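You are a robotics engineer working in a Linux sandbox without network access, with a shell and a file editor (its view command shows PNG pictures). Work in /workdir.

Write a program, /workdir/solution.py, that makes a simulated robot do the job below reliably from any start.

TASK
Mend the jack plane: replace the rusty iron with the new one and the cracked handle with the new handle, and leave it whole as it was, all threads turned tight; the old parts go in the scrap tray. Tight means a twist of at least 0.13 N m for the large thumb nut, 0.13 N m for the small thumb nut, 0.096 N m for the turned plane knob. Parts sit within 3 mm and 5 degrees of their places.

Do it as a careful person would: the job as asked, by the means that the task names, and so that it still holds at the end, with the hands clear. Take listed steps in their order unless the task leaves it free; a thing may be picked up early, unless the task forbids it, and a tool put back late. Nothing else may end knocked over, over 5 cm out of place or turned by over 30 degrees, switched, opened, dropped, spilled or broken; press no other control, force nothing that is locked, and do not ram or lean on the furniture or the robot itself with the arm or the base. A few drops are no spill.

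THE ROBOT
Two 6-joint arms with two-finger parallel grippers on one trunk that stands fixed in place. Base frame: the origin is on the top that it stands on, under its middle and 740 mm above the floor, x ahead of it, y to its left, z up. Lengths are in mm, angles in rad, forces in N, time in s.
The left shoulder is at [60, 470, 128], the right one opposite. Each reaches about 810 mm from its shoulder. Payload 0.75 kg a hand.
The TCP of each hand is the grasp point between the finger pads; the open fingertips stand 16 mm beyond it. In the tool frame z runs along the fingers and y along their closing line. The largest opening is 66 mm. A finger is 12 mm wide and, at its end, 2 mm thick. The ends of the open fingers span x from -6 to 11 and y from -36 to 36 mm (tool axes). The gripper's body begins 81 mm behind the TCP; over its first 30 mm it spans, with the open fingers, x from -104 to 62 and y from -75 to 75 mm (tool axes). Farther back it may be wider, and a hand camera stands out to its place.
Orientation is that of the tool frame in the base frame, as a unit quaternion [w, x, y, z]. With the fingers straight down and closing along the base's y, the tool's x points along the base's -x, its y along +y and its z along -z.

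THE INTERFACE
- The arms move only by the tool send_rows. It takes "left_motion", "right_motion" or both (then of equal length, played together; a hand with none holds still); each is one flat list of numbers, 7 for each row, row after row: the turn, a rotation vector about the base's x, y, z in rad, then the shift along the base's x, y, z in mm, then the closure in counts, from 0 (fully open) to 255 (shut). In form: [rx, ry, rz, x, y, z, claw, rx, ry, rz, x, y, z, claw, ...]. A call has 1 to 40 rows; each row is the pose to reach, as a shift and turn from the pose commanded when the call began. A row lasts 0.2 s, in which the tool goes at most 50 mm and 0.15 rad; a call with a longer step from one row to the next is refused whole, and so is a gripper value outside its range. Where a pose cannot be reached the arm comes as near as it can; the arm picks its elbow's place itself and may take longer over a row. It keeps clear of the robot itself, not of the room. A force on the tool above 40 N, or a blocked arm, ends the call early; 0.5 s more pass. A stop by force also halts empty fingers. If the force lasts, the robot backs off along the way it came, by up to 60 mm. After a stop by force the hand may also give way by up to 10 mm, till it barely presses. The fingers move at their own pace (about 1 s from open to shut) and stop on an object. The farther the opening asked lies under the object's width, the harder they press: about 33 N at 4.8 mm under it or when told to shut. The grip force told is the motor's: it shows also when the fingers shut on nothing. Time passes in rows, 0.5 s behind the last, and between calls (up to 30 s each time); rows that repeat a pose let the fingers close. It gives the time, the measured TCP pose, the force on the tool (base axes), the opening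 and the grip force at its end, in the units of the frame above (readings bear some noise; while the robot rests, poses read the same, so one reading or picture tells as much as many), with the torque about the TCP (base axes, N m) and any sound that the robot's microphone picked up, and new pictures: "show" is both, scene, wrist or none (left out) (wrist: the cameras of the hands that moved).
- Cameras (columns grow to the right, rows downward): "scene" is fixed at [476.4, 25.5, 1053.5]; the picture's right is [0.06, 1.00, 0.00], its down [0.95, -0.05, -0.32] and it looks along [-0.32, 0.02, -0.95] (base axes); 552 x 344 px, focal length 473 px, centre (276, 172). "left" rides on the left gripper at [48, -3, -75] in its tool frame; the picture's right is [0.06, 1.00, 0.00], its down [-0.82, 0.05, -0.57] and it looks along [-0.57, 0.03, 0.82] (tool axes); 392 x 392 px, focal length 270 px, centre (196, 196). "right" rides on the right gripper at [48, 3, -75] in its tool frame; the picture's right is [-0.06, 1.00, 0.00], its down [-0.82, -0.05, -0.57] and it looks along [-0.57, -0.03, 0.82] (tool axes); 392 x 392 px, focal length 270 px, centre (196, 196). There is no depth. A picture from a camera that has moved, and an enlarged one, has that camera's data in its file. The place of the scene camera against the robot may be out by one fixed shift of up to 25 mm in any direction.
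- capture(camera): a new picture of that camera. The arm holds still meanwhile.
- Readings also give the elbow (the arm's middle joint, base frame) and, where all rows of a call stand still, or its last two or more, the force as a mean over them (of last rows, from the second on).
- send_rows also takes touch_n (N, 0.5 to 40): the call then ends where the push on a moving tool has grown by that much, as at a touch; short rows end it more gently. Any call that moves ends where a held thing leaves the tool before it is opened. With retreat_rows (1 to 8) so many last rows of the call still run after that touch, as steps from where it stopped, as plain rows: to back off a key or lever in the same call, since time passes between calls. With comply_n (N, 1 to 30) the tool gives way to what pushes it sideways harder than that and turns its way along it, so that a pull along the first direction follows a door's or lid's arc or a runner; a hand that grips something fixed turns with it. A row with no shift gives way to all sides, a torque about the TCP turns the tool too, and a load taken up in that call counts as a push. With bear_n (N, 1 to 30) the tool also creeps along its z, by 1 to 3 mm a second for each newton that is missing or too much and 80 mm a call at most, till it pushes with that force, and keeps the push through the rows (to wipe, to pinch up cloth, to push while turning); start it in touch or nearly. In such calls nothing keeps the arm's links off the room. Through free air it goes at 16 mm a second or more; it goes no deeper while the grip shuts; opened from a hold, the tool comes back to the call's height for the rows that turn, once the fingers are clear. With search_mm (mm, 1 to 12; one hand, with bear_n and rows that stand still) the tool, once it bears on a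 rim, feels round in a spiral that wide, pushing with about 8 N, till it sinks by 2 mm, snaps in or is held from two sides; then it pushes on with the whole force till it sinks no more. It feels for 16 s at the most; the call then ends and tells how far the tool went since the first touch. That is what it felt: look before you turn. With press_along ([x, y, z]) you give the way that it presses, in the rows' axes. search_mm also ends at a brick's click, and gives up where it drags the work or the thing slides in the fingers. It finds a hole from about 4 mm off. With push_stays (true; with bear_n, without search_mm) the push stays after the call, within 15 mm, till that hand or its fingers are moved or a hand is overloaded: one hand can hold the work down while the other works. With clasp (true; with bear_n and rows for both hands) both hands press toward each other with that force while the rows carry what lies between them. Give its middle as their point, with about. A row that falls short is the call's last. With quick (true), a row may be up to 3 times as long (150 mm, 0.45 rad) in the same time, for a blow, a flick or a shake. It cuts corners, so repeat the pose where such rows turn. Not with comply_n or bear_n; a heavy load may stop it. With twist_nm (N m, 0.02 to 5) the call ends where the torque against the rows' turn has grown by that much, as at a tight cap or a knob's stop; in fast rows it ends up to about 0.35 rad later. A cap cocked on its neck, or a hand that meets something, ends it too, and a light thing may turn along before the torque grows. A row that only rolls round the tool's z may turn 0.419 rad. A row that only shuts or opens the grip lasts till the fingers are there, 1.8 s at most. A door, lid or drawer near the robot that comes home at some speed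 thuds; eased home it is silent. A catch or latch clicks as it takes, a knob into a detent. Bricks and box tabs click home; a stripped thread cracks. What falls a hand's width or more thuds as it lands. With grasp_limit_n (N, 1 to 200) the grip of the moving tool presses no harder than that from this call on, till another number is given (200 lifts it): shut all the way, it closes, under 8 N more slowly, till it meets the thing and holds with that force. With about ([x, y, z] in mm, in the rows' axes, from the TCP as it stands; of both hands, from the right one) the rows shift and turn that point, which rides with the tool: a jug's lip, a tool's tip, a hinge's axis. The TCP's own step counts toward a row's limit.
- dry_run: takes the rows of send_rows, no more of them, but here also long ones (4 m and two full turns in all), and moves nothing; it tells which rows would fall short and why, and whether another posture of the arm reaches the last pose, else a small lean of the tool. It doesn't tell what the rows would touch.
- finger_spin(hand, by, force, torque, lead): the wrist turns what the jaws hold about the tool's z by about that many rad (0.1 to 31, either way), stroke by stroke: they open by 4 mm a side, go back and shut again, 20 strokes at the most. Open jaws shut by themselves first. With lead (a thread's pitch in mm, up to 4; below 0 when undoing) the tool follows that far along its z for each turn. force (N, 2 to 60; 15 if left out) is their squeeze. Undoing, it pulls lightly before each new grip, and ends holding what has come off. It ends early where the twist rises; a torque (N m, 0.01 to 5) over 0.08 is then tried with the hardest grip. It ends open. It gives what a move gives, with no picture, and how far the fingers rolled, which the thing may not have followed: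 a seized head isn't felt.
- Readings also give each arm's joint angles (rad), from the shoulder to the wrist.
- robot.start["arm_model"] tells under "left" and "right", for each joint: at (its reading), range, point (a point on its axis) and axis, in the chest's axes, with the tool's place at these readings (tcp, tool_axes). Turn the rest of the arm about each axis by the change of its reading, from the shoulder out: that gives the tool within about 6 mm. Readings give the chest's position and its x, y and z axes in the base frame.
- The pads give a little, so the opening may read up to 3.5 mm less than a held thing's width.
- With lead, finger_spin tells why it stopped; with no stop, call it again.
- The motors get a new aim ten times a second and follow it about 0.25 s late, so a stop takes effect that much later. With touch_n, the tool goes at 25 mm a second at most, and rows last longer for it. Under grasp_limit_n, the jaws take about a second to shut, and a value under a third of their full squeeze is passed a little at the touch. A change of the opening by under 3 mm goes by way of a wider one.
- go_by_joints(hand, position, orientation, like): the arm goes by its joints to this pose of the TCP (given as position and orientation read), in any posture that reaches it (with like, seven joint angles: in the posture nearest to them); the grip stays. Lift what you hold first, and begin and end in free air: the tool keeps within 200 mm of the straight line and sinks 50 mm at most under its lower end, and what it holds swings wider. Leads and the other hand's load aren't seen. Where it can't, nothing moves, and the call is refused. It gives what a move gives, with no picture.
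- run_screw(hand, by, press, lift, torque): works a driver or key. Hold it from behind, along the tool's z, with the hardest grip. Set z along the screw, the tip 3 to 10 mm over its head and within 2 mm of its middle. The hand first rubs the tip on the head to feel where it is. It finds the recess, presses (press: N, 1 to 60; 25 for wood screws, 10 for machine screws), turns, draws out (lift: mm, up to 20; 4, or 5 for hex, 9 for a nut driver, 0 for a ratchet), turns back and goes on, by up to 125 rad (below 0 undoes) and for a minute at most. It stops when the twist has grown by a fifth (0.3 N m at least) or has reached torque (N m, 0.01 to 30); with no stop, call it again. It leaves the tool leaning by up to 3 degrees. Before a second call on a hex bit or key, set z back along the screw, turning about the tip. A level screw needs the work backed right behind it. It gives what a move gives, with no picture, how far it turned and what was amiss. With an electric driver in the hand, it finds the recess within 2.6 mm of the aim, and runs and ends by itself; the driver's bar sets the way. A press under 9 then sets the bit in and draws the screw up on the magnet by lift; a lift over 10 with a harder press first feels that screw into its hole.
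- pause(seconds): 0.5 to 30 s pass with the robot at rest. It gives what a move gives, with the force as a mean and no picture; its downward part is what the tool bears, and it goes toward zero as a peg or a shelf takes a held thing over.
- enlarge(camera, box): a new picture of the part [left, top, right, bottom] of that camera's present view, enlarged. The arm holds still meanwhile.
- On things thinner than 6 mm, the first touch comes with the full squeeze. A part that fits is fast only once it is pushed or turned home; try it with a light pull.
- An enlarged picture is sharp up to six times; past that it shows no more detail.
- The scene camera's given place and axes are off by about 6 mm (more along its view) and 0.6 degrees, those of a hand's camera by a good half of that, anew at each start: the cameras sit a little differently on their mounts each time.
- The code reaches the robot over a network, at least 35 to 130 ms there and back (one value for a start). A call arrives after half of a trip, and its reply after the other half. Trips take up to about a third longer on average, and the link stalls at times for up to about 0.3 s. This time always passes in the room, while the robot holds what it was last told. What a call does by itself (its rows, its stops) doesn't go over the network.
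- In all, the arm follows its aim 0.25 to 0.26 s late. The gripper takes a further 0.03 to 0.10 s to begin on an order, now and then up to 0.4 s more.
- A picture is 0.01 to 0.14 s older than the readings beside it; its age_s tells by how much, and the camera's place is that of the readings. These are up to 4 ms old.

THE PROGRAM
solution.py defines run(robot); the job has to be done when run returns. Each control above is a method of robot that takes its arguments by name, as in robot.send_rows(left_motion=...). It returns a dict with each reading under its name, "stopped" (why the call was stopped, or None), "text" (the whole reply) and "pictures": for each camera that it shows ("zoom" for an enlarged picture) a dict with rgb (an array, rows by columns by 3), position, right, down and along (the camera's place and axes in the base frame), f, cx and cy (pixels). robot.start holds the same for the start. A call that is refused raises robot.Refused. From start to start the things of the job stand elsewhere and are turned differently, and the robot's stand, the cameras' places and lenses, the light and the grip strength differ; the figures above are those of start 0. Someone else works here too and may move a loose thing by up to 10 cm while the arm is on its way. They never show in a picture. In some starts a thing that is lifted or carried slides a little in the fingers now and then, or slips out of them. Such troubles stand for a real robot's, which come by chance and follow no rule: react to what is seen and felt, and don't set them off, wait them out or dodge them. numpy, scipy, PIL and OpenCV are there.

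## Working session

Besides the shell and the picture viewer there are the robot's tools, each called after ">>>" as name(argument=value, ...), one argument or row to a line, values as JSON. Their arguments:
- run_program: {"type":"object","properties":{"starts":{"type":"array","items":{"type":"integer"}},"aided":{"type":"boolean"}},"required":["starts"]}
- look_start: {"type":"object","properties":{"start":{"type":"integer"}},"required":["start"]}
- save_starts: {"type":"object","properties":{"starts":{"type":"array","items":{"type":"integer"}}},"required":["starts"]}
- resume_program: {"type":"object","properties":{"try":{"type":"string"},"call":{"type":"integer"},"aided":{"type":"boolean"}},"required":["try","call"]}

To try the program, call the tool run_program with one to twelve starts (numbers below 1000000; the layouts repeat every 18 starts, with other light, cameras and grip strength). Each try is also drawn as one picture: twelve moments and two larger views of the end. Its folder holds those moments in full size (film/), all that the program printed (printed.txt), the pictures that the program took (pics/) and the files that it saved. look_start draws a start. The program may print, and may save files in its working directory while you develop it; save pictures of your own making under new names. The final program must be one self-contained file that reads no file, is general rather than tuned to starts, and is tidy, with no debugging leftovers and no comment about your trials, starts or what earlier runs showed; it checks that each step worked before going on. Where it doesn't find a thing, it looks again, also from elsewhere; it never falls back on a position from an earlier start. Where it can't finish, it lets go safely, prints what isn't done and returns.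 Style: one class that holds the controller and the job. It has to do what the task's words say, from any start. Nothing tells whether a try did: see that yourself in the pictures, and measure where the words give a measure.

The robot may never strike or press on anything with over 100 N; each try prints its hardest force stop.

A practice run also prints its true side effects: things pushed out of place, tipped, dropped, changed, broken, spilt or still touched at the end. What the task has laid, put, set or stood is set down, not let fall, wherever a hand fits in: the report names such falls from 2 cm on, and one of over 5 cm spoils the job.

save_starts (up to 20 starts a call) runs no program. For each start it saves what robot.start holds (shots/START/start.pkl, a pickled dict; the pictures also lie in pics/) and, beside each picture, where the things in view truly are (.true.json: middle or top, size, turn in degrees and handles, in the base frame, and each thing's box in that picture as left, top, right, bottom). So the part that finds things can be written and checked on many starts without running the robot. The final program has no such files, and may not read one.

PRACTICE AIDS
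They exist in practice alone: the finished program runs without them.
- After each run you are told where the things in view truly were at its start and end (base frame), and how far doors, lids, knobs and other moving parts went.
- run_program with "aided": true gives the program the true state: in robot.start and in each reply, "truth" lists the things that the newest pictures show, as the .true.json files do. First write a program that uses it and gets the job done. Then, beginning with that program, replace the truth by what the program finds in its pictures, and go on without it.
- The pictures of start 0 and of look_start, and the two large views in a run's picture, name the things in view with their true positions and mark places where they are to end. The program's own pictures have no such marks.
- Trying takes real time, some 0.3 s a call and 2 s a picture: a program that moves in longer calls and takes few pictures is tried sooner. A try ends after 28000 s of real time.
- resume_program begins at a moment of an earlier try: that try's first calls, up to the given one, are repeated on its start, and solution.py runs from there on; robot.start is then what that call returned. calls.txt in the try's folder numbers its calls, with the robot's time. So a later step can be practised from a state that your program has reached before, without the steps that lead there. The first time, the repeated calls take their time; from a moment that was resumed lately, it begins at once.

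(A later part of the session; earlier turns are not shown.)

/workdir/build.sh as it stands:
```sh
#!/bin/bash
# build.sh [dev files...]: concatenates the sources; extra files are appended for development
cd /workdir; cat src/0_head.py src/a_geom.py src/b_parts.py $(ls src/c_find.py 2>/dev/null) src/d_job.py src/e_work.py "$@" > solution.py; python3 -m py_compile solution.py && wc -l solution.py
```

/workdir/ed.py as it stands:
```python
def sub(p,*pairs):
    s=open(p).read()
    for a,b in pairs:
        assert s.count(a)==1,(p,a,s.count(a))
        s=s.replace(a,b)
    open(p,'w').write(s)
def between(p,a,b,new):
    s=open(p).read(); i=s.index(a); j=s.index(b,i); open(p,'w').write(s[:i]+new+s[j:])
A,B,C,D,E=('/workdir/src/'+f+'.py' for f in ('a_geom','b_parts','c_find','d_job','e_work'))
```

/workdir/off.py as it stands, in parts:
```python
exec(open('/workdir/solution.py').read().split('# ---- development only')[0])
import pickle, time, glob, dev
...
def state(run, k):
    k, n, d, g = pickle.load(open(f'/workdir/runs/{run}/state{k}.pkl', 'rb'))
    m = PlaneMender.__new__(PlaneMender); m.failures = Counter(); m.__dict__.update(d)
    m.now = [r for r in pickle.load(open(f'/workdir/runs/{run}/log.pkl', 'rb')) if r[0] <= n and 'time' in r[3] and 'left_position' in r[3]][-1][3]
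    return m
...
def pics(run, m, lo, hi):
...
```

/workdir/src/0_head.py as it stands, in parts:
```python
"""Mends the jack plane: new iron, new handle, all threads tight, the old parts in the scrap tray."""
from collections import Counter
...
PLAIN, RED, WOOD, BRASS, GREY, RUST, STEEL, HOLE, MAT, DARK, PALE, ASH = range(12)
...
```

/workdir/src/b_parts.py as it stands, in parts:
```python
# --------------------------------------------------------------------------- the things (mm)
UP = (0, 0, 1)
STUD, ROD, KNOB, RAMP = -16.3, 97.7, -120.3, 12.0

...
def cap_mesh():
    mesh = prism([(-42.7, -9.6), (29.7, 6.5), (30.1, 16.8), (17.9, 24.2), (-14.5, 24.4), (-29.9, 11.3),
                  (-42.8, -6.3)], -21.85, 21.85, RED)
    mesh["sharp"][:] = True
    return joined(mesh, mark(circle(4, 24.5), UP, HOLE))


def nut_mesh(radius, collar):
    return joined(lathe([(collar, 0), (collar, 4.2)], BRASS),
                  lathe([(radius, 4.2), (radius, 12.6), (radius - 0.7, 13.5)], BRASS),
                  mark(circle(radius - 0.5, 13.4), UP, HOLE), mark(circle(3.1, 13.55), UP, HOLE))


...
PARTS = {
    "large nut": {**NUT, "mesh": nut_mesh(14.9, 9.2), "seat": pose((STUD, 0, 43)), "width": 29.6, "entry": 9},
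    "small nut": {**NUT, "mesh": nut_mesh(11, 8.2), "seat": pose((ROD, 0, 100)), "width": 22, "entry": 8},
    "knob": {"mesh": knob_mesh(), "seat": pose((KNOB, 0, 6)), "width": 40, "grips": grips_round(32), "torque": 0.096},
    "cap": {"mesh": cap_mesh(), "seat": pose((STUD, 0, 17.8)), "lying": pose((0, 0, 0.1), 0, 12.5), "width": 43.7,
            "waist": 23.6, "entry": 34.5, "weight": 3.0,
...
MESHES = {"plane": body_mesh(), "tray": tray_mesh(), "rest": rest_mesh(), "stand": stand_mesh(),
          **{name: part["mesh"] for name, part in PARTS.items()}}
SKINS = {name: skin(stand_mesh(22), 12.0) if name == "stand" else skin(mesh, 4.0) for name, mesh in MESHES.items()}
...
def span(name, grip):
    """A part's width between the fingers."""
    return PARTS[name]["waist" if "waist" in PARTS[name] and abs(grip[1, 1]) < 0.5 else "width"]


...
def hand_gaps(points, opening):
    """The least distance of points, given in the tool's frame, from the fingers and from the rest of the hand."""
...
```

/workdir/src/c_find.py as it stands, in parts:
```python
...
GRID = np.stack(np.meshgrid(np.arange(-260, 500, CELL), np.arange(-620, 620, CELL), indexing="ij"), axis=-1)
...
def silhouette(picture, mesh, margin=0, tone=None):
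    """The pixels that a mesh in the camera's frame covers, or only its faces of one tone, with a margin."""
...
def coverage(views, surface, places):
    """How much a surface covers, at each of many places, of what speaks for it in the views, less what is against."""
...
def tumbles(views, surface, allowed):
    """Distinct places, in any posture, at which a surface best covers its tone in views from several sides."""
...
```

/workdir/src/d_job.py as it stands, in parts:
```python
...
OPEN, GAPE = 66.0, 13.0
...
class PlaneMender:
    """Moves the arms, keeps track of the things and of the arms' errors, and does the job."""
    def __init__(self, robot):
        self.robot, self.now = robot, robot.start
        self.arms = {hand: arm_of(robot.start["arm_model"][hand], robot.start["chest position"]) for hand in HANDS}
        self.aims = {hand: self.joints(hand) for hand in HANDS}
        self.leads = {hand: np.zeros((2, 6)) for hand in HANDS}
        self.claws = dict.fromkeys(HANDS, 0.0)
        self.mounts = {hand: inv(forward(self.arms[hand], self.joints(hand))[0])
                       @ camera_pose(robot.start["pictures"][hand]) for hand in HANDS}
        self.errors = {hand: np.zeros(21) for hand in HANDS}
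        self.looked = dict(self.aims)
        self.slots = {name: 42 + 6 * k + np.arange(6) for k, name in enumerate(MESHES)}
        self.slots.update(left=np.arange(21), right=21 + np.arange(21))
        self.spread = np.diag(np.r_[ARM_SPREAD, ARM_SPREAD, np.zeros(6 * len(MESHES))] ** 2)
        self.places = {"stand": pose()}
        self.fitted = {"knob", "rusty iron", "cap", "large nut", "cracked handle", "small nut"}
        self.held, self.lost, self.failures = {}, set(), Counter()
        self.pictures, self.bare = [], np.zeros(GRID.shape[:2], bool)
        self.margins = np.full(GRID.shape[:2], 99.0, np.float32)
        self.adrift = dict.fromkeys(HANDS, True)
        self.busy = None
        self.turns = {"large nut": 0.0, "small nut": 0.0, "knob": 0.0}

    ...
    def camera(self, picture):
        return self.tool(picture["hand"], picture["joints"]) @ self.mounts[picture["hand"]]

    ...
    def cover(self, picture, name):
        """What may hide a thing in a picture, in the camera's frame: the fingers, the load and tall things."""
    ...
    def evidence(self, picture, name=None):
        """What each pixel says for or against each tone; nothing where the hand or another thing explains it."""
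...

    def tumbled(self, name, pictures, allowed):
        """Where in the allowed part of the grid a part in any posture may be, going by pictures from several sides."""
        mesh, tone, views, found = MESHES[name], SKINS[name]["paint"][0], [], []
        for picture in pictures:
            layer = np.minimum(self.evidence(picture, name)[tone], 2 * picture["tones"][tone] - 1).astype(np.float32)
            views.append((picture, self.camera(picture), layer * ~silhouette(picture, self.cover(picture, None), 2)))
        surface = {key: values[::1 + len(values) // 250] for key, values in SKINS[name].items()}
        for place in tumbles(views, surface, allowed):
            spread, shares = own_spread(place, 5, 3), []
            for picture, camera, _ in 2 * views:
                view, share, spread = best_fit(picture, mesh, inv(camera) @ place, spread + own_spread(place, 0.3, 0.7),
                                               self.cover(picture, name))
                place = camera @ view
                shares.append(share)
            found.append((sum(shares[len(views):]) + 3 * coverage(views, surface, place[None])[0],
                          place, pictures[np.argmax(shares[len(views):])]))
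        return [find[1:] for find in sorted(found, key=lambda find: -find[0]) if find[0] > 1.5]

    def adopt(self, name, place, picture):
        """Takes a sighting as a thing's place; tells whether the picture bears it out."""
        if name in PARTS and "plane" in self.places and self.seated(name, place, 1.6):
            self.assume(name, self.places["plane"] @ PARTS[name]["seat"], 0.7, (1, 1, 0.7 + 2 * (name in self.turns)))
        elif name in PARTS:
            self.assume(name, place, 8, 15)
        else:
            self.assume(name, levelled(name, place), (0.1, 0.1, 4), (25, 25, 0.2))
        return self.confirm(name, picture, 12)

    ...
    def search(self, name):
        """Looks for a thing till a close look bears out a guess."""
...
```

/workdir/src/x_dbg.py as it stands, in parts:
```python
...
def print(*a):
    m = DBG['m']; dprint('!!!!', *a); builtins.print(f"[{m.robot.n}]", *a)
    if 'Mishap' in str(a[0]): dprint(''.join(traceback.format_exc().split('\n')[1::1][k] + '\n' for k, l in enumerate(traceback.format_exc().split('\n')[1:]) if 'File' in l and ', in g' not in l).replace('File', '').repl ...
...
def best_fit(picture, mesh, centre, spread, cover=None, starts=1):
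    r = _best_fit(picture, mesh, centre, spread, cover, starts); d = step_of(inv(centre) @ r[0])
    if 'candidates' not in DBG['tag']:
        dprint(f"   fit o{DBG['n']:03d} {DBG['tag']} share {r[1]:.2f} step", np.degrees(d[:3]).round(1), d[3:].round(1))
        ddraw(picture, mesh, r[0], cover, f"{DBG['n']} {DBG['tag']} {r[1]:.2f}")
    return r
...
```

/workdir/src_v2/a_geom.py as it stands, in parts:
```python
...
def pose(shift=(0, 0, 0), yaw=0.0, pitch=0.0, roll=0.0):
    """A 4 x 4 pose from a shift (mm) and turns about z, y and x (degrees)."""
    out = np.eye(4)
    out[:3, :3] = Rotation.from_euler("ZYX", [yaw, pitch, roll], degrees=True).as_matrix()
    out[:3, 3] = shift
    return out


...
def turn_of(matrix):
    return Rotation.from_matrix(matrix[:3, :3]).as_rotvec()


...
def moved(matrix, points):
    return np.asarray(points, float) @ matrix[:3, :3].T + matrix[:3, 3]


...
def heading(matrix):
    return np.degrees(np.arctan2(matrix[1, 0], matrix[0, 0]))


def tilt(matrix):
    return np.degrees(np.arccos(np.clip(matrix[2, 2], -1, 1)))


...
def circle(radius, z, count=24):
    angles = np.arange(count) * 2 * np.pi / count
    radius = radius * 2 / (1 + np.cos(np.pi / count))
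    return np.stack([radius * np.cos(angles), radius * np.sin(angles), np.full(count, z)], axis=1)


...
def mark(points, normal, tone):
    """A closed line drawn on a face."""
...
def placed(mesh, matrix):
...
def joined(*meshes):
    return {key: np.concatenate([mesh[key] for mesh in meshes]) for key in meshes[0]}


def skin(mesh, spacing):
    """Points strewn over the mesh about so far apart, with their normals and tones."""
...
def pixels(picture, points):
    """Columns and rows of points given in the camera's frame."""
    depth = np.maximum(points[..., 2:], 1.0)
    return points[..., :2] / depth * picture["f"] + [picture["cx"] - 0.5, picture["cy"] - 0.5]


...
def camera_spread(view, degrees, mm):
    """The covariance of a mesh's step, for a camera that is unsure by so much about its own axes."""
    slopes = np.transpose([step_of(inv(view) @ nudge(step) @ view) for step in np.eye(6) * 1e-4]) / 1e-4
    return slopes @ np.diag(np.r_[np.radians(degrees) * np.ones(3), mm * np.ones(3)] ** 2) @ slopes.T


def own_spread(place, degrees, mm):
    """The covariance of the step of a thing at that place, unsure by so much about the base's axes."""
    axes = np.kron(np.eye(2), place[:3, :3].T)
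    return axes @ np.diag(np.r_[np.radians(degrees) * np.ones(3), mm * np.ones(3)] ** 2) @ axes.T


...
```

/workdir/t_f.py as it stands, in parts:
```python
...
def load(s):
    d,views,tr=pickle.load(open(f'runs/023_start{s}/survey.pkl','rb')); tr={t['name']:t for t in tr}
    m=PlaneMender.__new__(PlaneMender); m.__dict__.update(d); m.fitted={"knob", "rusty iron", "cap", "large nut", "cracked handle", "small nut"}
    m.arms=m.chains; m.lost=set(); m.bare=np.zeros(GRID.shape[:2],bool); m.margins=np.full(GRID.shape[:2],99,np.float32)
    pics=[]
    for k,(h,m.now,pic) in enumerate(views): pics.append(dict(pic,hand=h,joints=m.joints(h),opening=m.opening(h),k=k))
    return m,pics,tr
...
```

View /tmp/m.png

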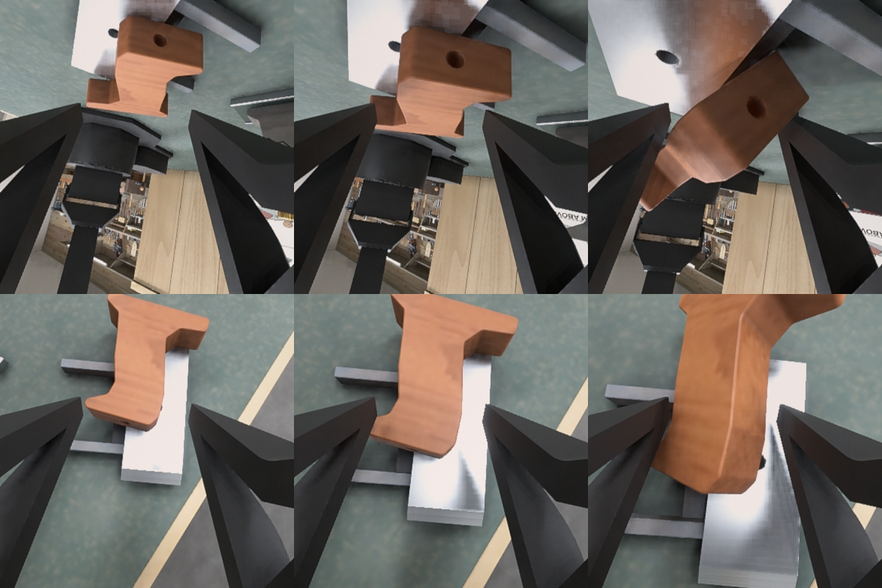

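```bash
cd /workdir && cat > /tmp/g.py <<'EOF'
import sys; sys.path.insert(0,'/workdir')
from off import *
for name in ('large nut','small nut','cap','new iron','new handle','knob'):
    pts=skin(MESHES[name],1.5)['points']; out=[]
    for g,c in PARTS[name]['grips']:
        r=min(min(hand_gaps(moved(inv(g@pose((0,0,-b))),pts),span(name,g)+GAPE)) for b in range(0,75,10))
        out.append((c,round(r)))
    print(name,sorted(Counter(out).items()))
EOF
python3 /tmp/g.py
python3 - <<'EOF'
from off import *
import re
ims=[]
for run in ('035_start162','035_start163','035_start167','035_start165','035_start169','035_start164'):
    l=[l for l in open(f'runs/{run}/log.txt') if re.search(r'study (left|right) (large|small) nut',l)][0]
    lo,hi=map(int,re.match(r'\[(\d+)-(\d+)',l).groups()); name=re.search(r'(large|small) nut',l).group()
    st=[f for f in glob.glob(f'runs/{run}/state*r*.pkl') if int(re.search(r'r(\d+)\.pkl',f).group(1))<=lo]; st=max(st,key=lambda f:int(re.search(r'r(\d+)\.pkl',f).group(1)))
    m=state(run,st.split('state')[1][:-4]); c=np.array(re.search(r'True \[([^\]]*)\]',l).group(1).split(),float); row=[]
    for p in pics(run,m,lo+1,hi):
        u,v=pixels(p,moved(inv(m.camera(p)),c+(0,0,-5*(c[2]>8)+4))).astype(int); row.append(cv2.resize(np.pad(p['rgb'],((40,40),(40,40),(0,0)))[v+12:v+68,u+12:u+68],None,fx=3,fy=3,interpolation=cv2.INTER_CUBIC))
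    ims.append(np.vstack(row[-3:]))
cv2.imwrite('/tmp/m.png',np.hstack(ims)[...,::-1])
EOF
```

```text
large nut [((0.0, 6), 18), ((4, 6), 20)]
small nut [((0.0, 6), 16), ((0.0, 7), 2), ((4, 6), 20)]
cap [((0, 6), 2), ((3, 6), 4), ((3.5, 6), 6), ((4, 1), 2), ((4, 2), 2), ((4, 3), 2), ((4, 4), 2), ((4, 5), 12), ((4, 6), 36)]
new iron [((0, 6), 2), ((0.3, 6), 2), ((2, 6), 2), ((3, 6), 2), ((3.2, 6), 4), ((4.0, 6), 2), ((4.5, 6), 4), ((5.125, 6), 2), ((5.35, 6), 4)]
new handle [((0, 6), 2), ((0.6, 6), 4), ((3.0, -10), 3), ((3.0, -9), 3), ((3.0, -8), 2), ((3.0, -7), 4), ((3.0, -6), 6), ((3.0, -4), 2), ((3.0, -3), 4), ((3.0, -2), 2), ((3.0, -1), 2), ((3.0, 1), 8), ((3.0, 2), 2), ((3.0, 3), 8), ((3.0, 4), 8), ((3.0, 5), 1), ((3.0, 6), 4), ((3.0, 7), 11), ((3.0, 8), 2)]
knob [((0.0, 6), 18)]Traceback (most recent call last):
  File "<stdin>", line 8, in <module>
AttributeError: 'NoneType' object has no attribute 'group'
```

View /tmp/m.png

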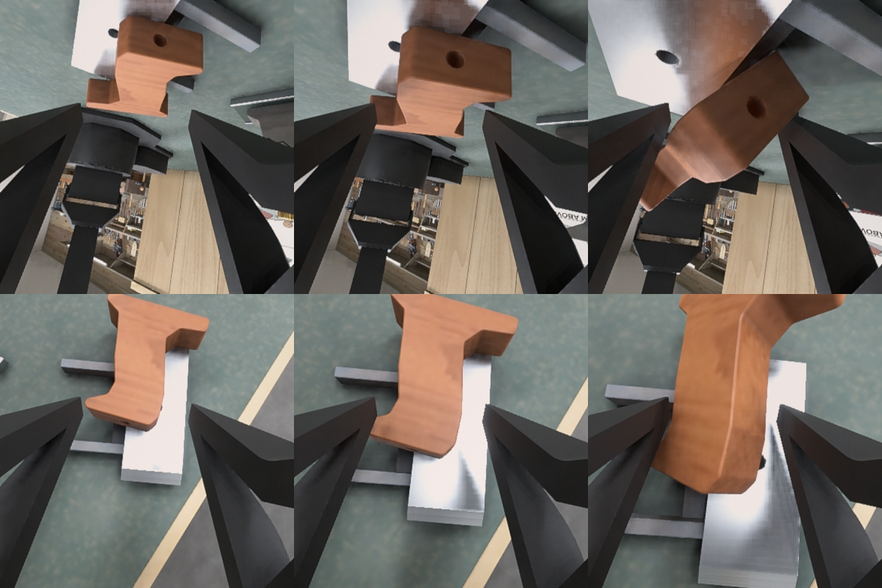

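```bash
cd /workdir && cat > studies.py <<'EOF'
from off import *
import re
def studies(pat, runs):
    """(run, mender, name, pictures, logged place, truth) for each logged study"""
    for f in sorted(sum((glob.glob(f'runs/{r}*/log.txt') for r in runs), [])):
        run = f.split('/')[1]; step = 0
        for l in open(f):
            if l.startswith('===='): step = l.split()[1]; st = step
            x = re.match(r'\[(\d+)-(\d+) t\d+\] study (?:left|right) (' + pat + r') (True|False) \[([^\]]*)\] y(\S+) t(\S+) fitted (\w+) TRUE (.*)', l)
            if x:
                lo, hi = int(x.group(1)), int(x.group(2))
                ss = [s.split('state')[1][:-4] for s in glob.glob(f'runs/{run}/state{step}r*.pkl')]; ss = [s for s in ss if int(s.split('r')[1]) <= lo]
                m = state(run, max(ss, key=lambda s: int(s.split('r')[1])) if ss else int(step) + 1); m.held = {}
                yield run, m, x.group(3), pics(run, m, lo + 1, hi), (np.array(x.group(5).split(), float), float(x.group(6)), float(x.group(7)), x.group(4)), x.group(9)
EOF
python3 - <<'EOF'
from studies import *
ims=[];seen=set()
for run,m,name,P,(c,y,t,ok),tru in studies('large nut|small nut',['035_start16[23579]','035_start164']):
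    if ok=='False' or run in seen: continue
    seen.add(run); print(run,name,c,t,tru); row=[]
    for p in P:
        u,v=pixels(p,moved(inv(m.camera(p)),c+(0,0,6-12*(t>90)))).astype(int); row.append(cv2.resize(np.pad(p['rgb'],((40,40),(40,40),(0,0)))[v+12:v+68,u+12:u+68],None,fx=3,fy=3,interpolation=cv2.INTER_CUBIC))
    ims.append(np.vstack(row[-3:]))
cv2.imwrite('/tmp/m.png',np.hstack(ims)[...,::-1])
EOF
```

```text
035_start162 large nut [244.6  24.2  13.5] 180.0 large thu [240, 21, 7] 16 180
035_start163 small nut [  7.6 341.5  -3.8] 4.6 small thu [10, 340, 7] -88 180
035_start164 large nut [201.  58.  -0.] 0.0 large thu [202, 55, 7] -138 0
035_start165 small nut [213.1 177.6   0. ] 0.0 small thu [206, 178, 7] -3 0
035_start167 large nut [147.8 -53.2   2.2] 9.0 large thu [147, -54, 13] 137 180
035_start169 small nut [  38.6 -158.8    0. ] 0.0 small thu [40, -159, 7] 129 0
```

View /tmp/m.png

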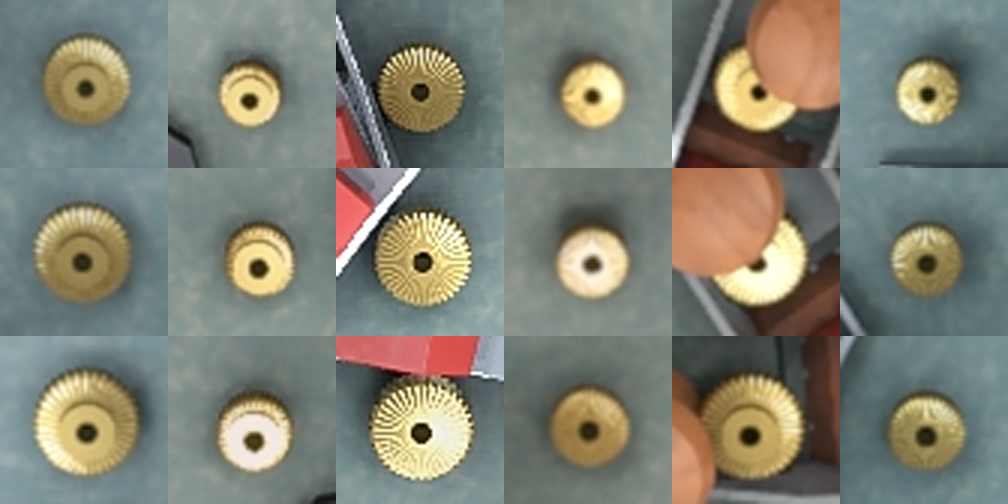

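```bash
cd /workdir && python3 - <<'EOF'
from ed import *
sub(B,
("UP = (0, 0, 1)\n","UP, DOWN = (0, 0, 1), (0, 0, -1)\n"),
("""mark(circle(radius - 0.5, 13.4), UP, HOLE), mark(circle(3.1, 13.55), UP, HOLE))""",
"""mark(circle(radius - 0.5, 13.4), UP, HOLE), mark(circle(3.1, 13.55), UP, HOLE),
                  mark(circle(3.1, -0.05), DOWN, HOLE))"""),
("""    return joined(mesh, mark(circle(4, 24.5), UP, HOLE))""",
"""    return joined(mesh, mark(circle(4, 24.5), UP, HOLE),
                  placed(mark(circle(4, -0.2), DOWN, HOLE), pose(pitch=-12.5)))"""))
between(D,"    def tumbled(","    def adopt(",'''    def tumbled(self, name, pictures, allowed, rivals=()):
        """Where in the allowed part of the grid a part in any posture may be, going by pictures from several sides.

        Gives places with their clearest pictures, the likeliest first. Places given as rivals compete with a lead."""
        mesh, tone, views, found = MESHES[name], SKINS[name]["paint"][0], [], []
        for picture in pictures:
            layer = np.minimum(self.evidence(picture, name)[tone], 2 * picture["tones"][tone] - 1).astype(np.float32)
            views.append((picture, self.camera(picture), layer * ~silhouette(picture, self.cover(picture, None), 2)))
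        surface = {key: values[::1 + len(values) // 250] for key, values in SKINS[name].items()}
        for k, place in enumerate((*rivals, *tumbles(views, surface, allowed))):
            spread, shares = own_spread(place, 5, 3), []
            for picture, camera, _ in 2 * views:
                view, share, spread = best_fit(picture, mesh, inv(camera) @ place, spread + own_spread(place, 0.3, 0.7),
                                               self.cover(picture, name))
                place = camera @ view
                shares.append(share)
            shares = shares[len(views):]
            found.append((sum(shares) + 3 * coverage(views, surface, place[None])[0], place, pictures[np.argmax(shares)], k, np.mean(shares)))
        return [find for find in sorted(found, key=lambda find: -find[0]) if find[0] > 1.5]

''')
EOF
./build.sh; cat > t_tw.py <<'EOF'
from studies import *
import sys
from multiprocessing import Pool
L=[x for x in studies(sys.argv[1],sys.argv[2:]) if len(x[3])>=3 and x[4][3]=='True']
def one(k):
    run,m,name,P,(c,y,t,ok),tru=L[k]; m.places.pop(name,None); m.fitted.discard(name); P=P[-3:]
    F=m.tumbled(name,P,norm(GRID-c[:2],axis=2)<70)
    tt=float(tru.split()[-1]) if tru else -1
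    other=[f for f in F if abs(tilt(f[1])-tilt(F[0][1]))>50 or 'nut' not in name and norm(turn_of(inv(f[1])@F[0][1]))>1][:1]
    return f"{run[:3]}/{run[9:]} {name} was y{y:.0f} t{t:.0f} true {' '.join(tru.split()[-2:])} | "+' ; '.join(f"{f[0]/3:.2f} ({f[4]:.2f}) y{heading(f[1]):.0f} t{tilt(f[1]):.0f}" for f in F[:1]+other)+(' BAD' if not F or abs(tilt(F[0][1])-tt)>25 else '')
for o in Pool(2).imap(one,range(len(L))): print(o,flush=True)
EOF
python3 t_tw.py 'large nut|small nut|cap' 033 034 035
```

```text
1915 solution.pyTraceback (most recent call last):
  File "/workdir/t_tw.py", line 4, in <module>
    L=[x for x in studies(sys.argv[1],sys.argv[2:]) if len(x[3])>=3 and x[4][3]=='True']
                  ~~~~~~~^^^^^^^^^^^^^^^^^^^^^^^^^^
  File "/workdir/studies.py", line 13, in studies
    m = state(run, max(ss, key=lambda s: int(s.split('r')[1])) if ss else int(step) + 1); m.held = {}
  File "/workdir/off.py", line 7, in state
    m.now = [r for r in pickle.load(open(f'/workdir/runs/{run}/log.pkl', 'rb')) if r[0] <= n and 'time' in r[3] and 'left_position' in r[3]][-1][3]
            ~~~~~~~~~~~~~~~~~~~~~~~~~~~~~~~~~~~~~~~~~~~~~~~~~~~~~~~~~~~~~~~~~~~~~~~~~~~~~~~~~~~~~~~~~~~~~~~~~~~~~~~~~~~~~~~~~~~~~~~~~~~~~~~~^^^^
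IndexError: list index out of range
```

```bash
cd /workdir && python3 t_tw.py 'large nut|small nut|cap' 033 035
```

```text
033/159 large nut was y-91 t0 true -156 0 | 1.62 (0.88) y-164 t10 ; 1.45 (0.66) y85 t172
033/160 large nut was y90 t0 true -23 0 | 1.60 (0.70) y82 t167 BAD
033/161 cap was y88 t12 true 88 12 | 1.80 (0.98) y88 t13 ; 1.37 (0.67) y-92 t174
033/161 large nut was y2 t0 true -71 0 | 1.58 (0.71) y73 t178 BAD
035/162 large nut was y150 t180 true 16 180 | 1.85 (0.91) y59 t171 ; 1.73 (0.87) y-108 t21
035/162 small nut was y-58 t0 true -103 0 | 1.57 (0.88) y-115 t23 ; 1.46 (0.67) y12 t174
035/163 small nut was y-151 t5 true -88 180 | 1.19 (0.85) y-147 t24 ; 1.02 (0.69) y-124 t141 BAD
035/163 small nut was y151 t3 true -88 180 | 1.18 (0.91) y-171 t23 ; 0.97 (0.72) y-111 t143 BAD
035/163 small nut was y61 t4 true -88 180 | 1.20 (0.91) y178 t23 ; 1.01 (0.71) y-139 t141 BAD
035/163 small nut was y30 t0 true 76 180 | 1.58 (0.87) y-92 t173 ; 1.54 (0.87) y-51 t25
035/163 small nut was y-57 t90 true -99 180 | 1.62 (0.91) y-113 t174
035/164 cap was y-14 t168 true 164 12 | 1.78 (0.95) y165 t13 ; 1.41 (0.71) y-16 t29
035/164 cap was y164 t12 true 164 12 | 1.78 (0.96) y164 t12 ; 1.43 (0.69) y-16 t177
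035/164 large nut was y148 t0 true -138 0 | 1.68 (0.93) y-14 t16 ; 1.49 (0.69) y-113 t173
035/165 small nut was y61 t0 true -3 0 | 1.33 (0.92) y-140 t13 ; 1.02 (0.59) y-156 t137
035/166 large nut was y60 t0 true -164 0 | 1.48 (0.70) y-170 t177 BAD
035/166 small nut was y70 t0 true -129 0 | 1.29 (0.99) y-139 t7 ; 0.95 (0.58) y-112 t146
035/167 large nut was y-1 t9 true 137 180 | 0.83 (0.55) y9 t140 BAD
035/167 large nut was y-1 t0 true 137 180 | 0.63 (0.50) y163 t127 ; 0.54 (0.39) y-172 t63 BAD
035/167 large nut was y-0 t0 true 137 180 | 0.67 (0.56) y-9 t142 BAD
035/167 large nut was y30 t0 true 137 180 | 0.56 (0.52) y173 t113 BAD
035/167 large nut was y-119 t10 true 137 180 | 0.70 (0.49) y117 t105 BAD
035/167 large nut was y-120 t0 true 137 180 | 0.55 (0.51) y137 t69 BAD
035/168 small nut was y-59 t0 true -68 0 | 0.90 (0.71) y-129 t67 ; 0.64 (0.63) y-77 t155 BAD
035/169 small nut was y-60 t0 true 129 0 | 1.53 (0.73) y97 t173 ; 1.51 (0.84) y36 t29 BAD
035/170 cap was y124 t22 true 124 22 | 1.77 (0.96) y124 t22 ; 1.38 (0.66) y-70 t33
035/170 large nut was y0 t0 true 37 0 | 1.40 (0.78) y67 t32 ; 1.35 (0.72) y-143 t177 BAD
035/172 cap was y150 t180 true -29 139 | 1.65 (0.97) y-28 t138 ; 1.52 (0.85) y151 t172
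035/172 cap was y151 t180 true -29 139 | 1.53 (0.86) y151 t172 ; 1.44 (0.78) y-32 t149 BAD
035/172 cap was y153 t162 true -29 139 | 1.62 (0.96) y-28 t138 ; 1.46 (0.82) y151 t172
035/172 cap was y150 t180 true -29 139 | 1.67 (0.98) y-28 t139 ; 1.49 (0.83) y150 t173
035/172 cap was y152 t163 true -29 139 | 1.67 (0.97) y-29 t139 ; 1.50 (0.86) y151 t172
035/172 cap was y-51 t12 true -52 12 | 1.80 (0.96) y-51 t12 ; 1.34 (0.63) y-51 t173
035/172 large nut was y149 t0 true -23 0 | 1.63 (0.96) y-24 t11 ; 1.39 (0.67) y-150 t177
```

```bash
cd /workdir && cat > t_nf.py <<'EOF'
from studies import *
import sys
L=[x for x in studies('large nut|small nut',sys.argv[1:]) if len(x[3])>=3 and x[4][3]=='True']
pickle.dump([(a,b.__dict__,*c) for a,b,*c in L],open('/tmp/nuts.pkl','wb'))
EOF
python3 t_nf.py 033 035; cat > t_nf2.py <<'EOF'
from off import *
for run,d,name,P,(c,y,t,ok),tru in pickle.load(open('/tmp/nuts.pkl','rb')):
    m=PlaneMender.__new__(PlaneMender); m.__dict__.update(d); P=P[-3:]
    mid=c+(0,0,6.75*(1 if t<45 else -1 if t>135 else 0)); out=[]
    for flip in (0,180):
        best=[]
        for dz in (-4,0,4):
            place=pose(mid+(0,0,dz),roll=flip)@pose((0,0,-6.75)); m.places[name]=place; spread=own_spread(place,0.7,3); sh=[]
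            for p in P*2:
                cam=m.camera(p); view,s,spread=best_fit(p,MESHES[name],inv(cam)@place,spread+own_spread(place,0.1,0.7),m.cover(p,name),3); place=cam@view; sh.append(s)
            best.append((np.mean(sh[3:]),moved(place,(0,0,6.75))[2]))
        out.append(max(best))
    print(run[:3],run[9:],name,'true',tru.split()[-1],' up %.2f z%.0f'%out[0],' flip %.2f z%.0f'%out[1],'BAD' if (out[1][0]>out[0][0])!=(tru.split()[-1]=='180') else '')
EOF
python3 t_nf2.py
```

```text
033 159 large nut true 0  up 0.93 z6  flip 0.64 z8 
033 160 large nut true 0  up 0.95 z6  flip 0.72 z8 
033 161 large nut true 0  up 0.98 z5  flip 0.70 z8 
035 162 large nut true 180  up 0.90 z3  flip 0.90 z5 
035 162 small nut true 0  up 0.93 z7  flip 0.70 z9 
035 163 small nut true 180  up 0.89 z3  flip 0.81 z8 BAD
035 163 small nut true 180  up 0.93 z3  flip 0.80 z8 BAD
035 163 small nut true 180  up 0.94 z1  flip 0.82 z6 BAD
035 163 small nut true 180  up 0.86 z3  flip 0.90 z7 
035 163 small nut true 180  up 0.89 z1  flip 0.90 z6 
035 164 large nut true 0  up 0.93 z5  flip 0.72 z9 
035 165 small nut true 0  up 0.91 z6  flip 0.61 z10 
035 166 large nut true 0  up 0.99 z5  flip 0.72 z8 
035 166 small nut true 0  up 0.98 z112  flip 0.60 z115 
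035 167 large nut true 180  up 0.97 z8  flip 0.85 z11 BAD
035 167 large nut true 180  up 0.91 z9  flip 0.84 z12 BAD
035 167 large nut true 180  up 0.97 z7  flip 0.82 z10 BAD
035 167 large nut true 180  up 0.97 z6  flip 0.80 z8 BAD
035 167 large nut true 180  up 0.97 z5  flip 0.83 z8 BAD
035 167 large nut true 180  up 0.95 z5  flip 0.77 z6 BAD
035 168 small nut true 0  up 0.96 z7  flip 0.67 z11 
035 169 small nut true 0  up 0.96 z8  flip 0.75 z11 
035 170 large nut true 0  up 0.97 z5  flip 0.74 z8 
035 172 large nut true 0  up 0.97 z7  flip 0.69 z9 
```

```bash
cd /workdir && cat > t_nh.py <<'EOF'
from off import *
import re,sys
ims=[]
for f in sorted(sum((glob.glob(f'runs/{r}*/log.txt') for r in sys.argv[1:]), [])):
    run=f.split('/')[1]; S=None; tl=None
    for l in open(f):
        if l.startswith('===='): step=l.split()[1]
        x=re.match(r'\[(\d+)-\d+ t\d+\] take (left|right) (\w+ nut) \[(.*)\]',l); y=re.search(r'thu \[.*\] \S+ (\d+)$',l.strip())
        if y: tl=y.group(1)
        if x and step in '8 12'.split() or x and tl!='0' and tl:
            n,hand,name=int(x.group(1)),x.group(2),x.group(3); m=state(run,step); m.held={}
            p=pics(run,m,n+1,n+12)[0]; g=np.array(x.group(4).split(),float); out=[]
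            tr=[t['tilt'] for t in p['truth'] if t['name']==name.replace(' ',' thumb ') and 'tilt' in t]
            if norm(g[:2])>4: continue
            flipped=g[2]<8; mid=g+(0,0,6.75 if flipped else -6.75)
            for flip in (180,0):
                best=[]
                for dz in (-4,0,4):
                    grip=pose(mid+(0,0,dz),roll=flip)@pose((0,0,-6.75))
                    v,s,_=best_fit(p,MESHES[name],inv(m.mounts[hand])@grip,camera_spread(grip,(0.7,0.7,0.1),(0.7,0.3,2)),m.cover(p,None),3); best.append((s,moved(m.mounts[hand]@v,(0,0,6.75))[2]))
                out.append(max(best))
            print(run[:3],run[9:],n,name,'true',tr,' up %.2f z%.0f'%out[0],' flip %.2f z%.0f'%out[1])
            if tr and (tr[0]>90 or len(ims)<3): ims.append(p['rgb'][110:260,120:270])
cv2.imwrite('/tmp/m.png',np.hstack(ims)[...,::-1])
EOF
python3 t_nh.py 035
```

```text
035 162 156 large nut true [180]  up 0.36 z-3  flip 0.35 z3
035 162 349 large nut true [0]  up 0.89 z11  flip 0.55 z8
035 162 664 small nut true [0]  up 0.90 z13  flip 0.63 z9
035 163 476 large nut true [0]  up 0.91 z12  flip 0.59 z8
035 163 839 small nut true [0]  up 0.81 z10  flip 0.54 z6
035 163 915 small nut true [179]  up 0.36 z18  flip 0.37 z19
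035 163 975 small nut true [179]  up 0.69 z12  flip 0.73 z9
035 164 341 large nut true [0]  up 0.89 z12  flip 0.59 z8
035 164 372 large nut true [0]  up 0.81 z12  flip 0.53 z9
035 164 662 small nut true [0]  up 0.88 z13  flip 0.64 z9
035 165 298 large nut true [0]  up 0.84 z13  flip 0.51 z10
035 165 568 small nut true [0]  up 0.93 z13  flip 0.63 z9
035 165 597 small nut true [0]  up 0.91 z13  flip 0.61 z9
035 166 290 large nut true [0]  up 0.86 z13  flip 0.57 z9
035 166 327 large nut true [0]  up 0.92 z13  flip 0.58 z9
035 166 679 small nut true [0]  up 0.88 z13  flip 0.59 z10
035 168 272 large nut true [0]  up 0.94 z14  flip 0.59 z10
035 169 337 large nut true [0]  up 0.94 z13  flip 0.62 z9
035 169 604 small nut true [0]  up 0.94 z13  flip 0.63 z9
035 169 636 small nut true [0]  up 0.92 z12  flip 0.62 z8
035 170 308 large nut true [0]  up 0.97 z13  flip 0.60 z9
035 170 339 large nut true [0]  up 0.94 z14  flip 0.63 z11
035 170 651 small nut true [0]  up 0.91 z13  flip 0.66 z9
035 172 515 large nut true [1]  up 0.83 z11  flip 0.57 z9
035 172 550 large nut true [0]  up 0.83 z10  flip 0.57 z7
035 172 828 small nut true [0]  up 0.86 z12  flip 0.58 z8
035 173 304 large nut true [0]  up 0.93 z13  flip 0.56 z10
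035 173 575 small nut true [0]  up 0.87 z12  flip 0.61 z9
```

View /tmp/m.png

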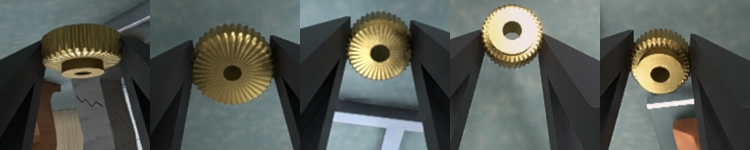

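```bash
cd /workdir && wc -l src/*.py && cat build.sh
```

```text
    17 src/0_head.py
   283 src/a_geom.py
   267 src/b_parts.py
   163 src/c_find.py
   604 src/d_job.py
   581 src/e_work.py
    93 src/x_dbg.py
    17 src/x_drop.py
    21 src/x_exp1.py
    21 src/x_exp2.py
    22 src/x_exp3.py
    20 src/x_probe.py
     3 src/x_state.py
  2112 total
#!/bin/bash
# build.sh [dev files...]: concatenates the sources; extra files are appended for development
cd /workdir; cat src/0_head.py src/a_geom.py src/b_parts.py $(ls src/c_find.py 2>/dev/null) src/d_job.py src/e_work.py "$@" > solution.py; python3 -m py_compile solution.py && wc -l solution.py
```

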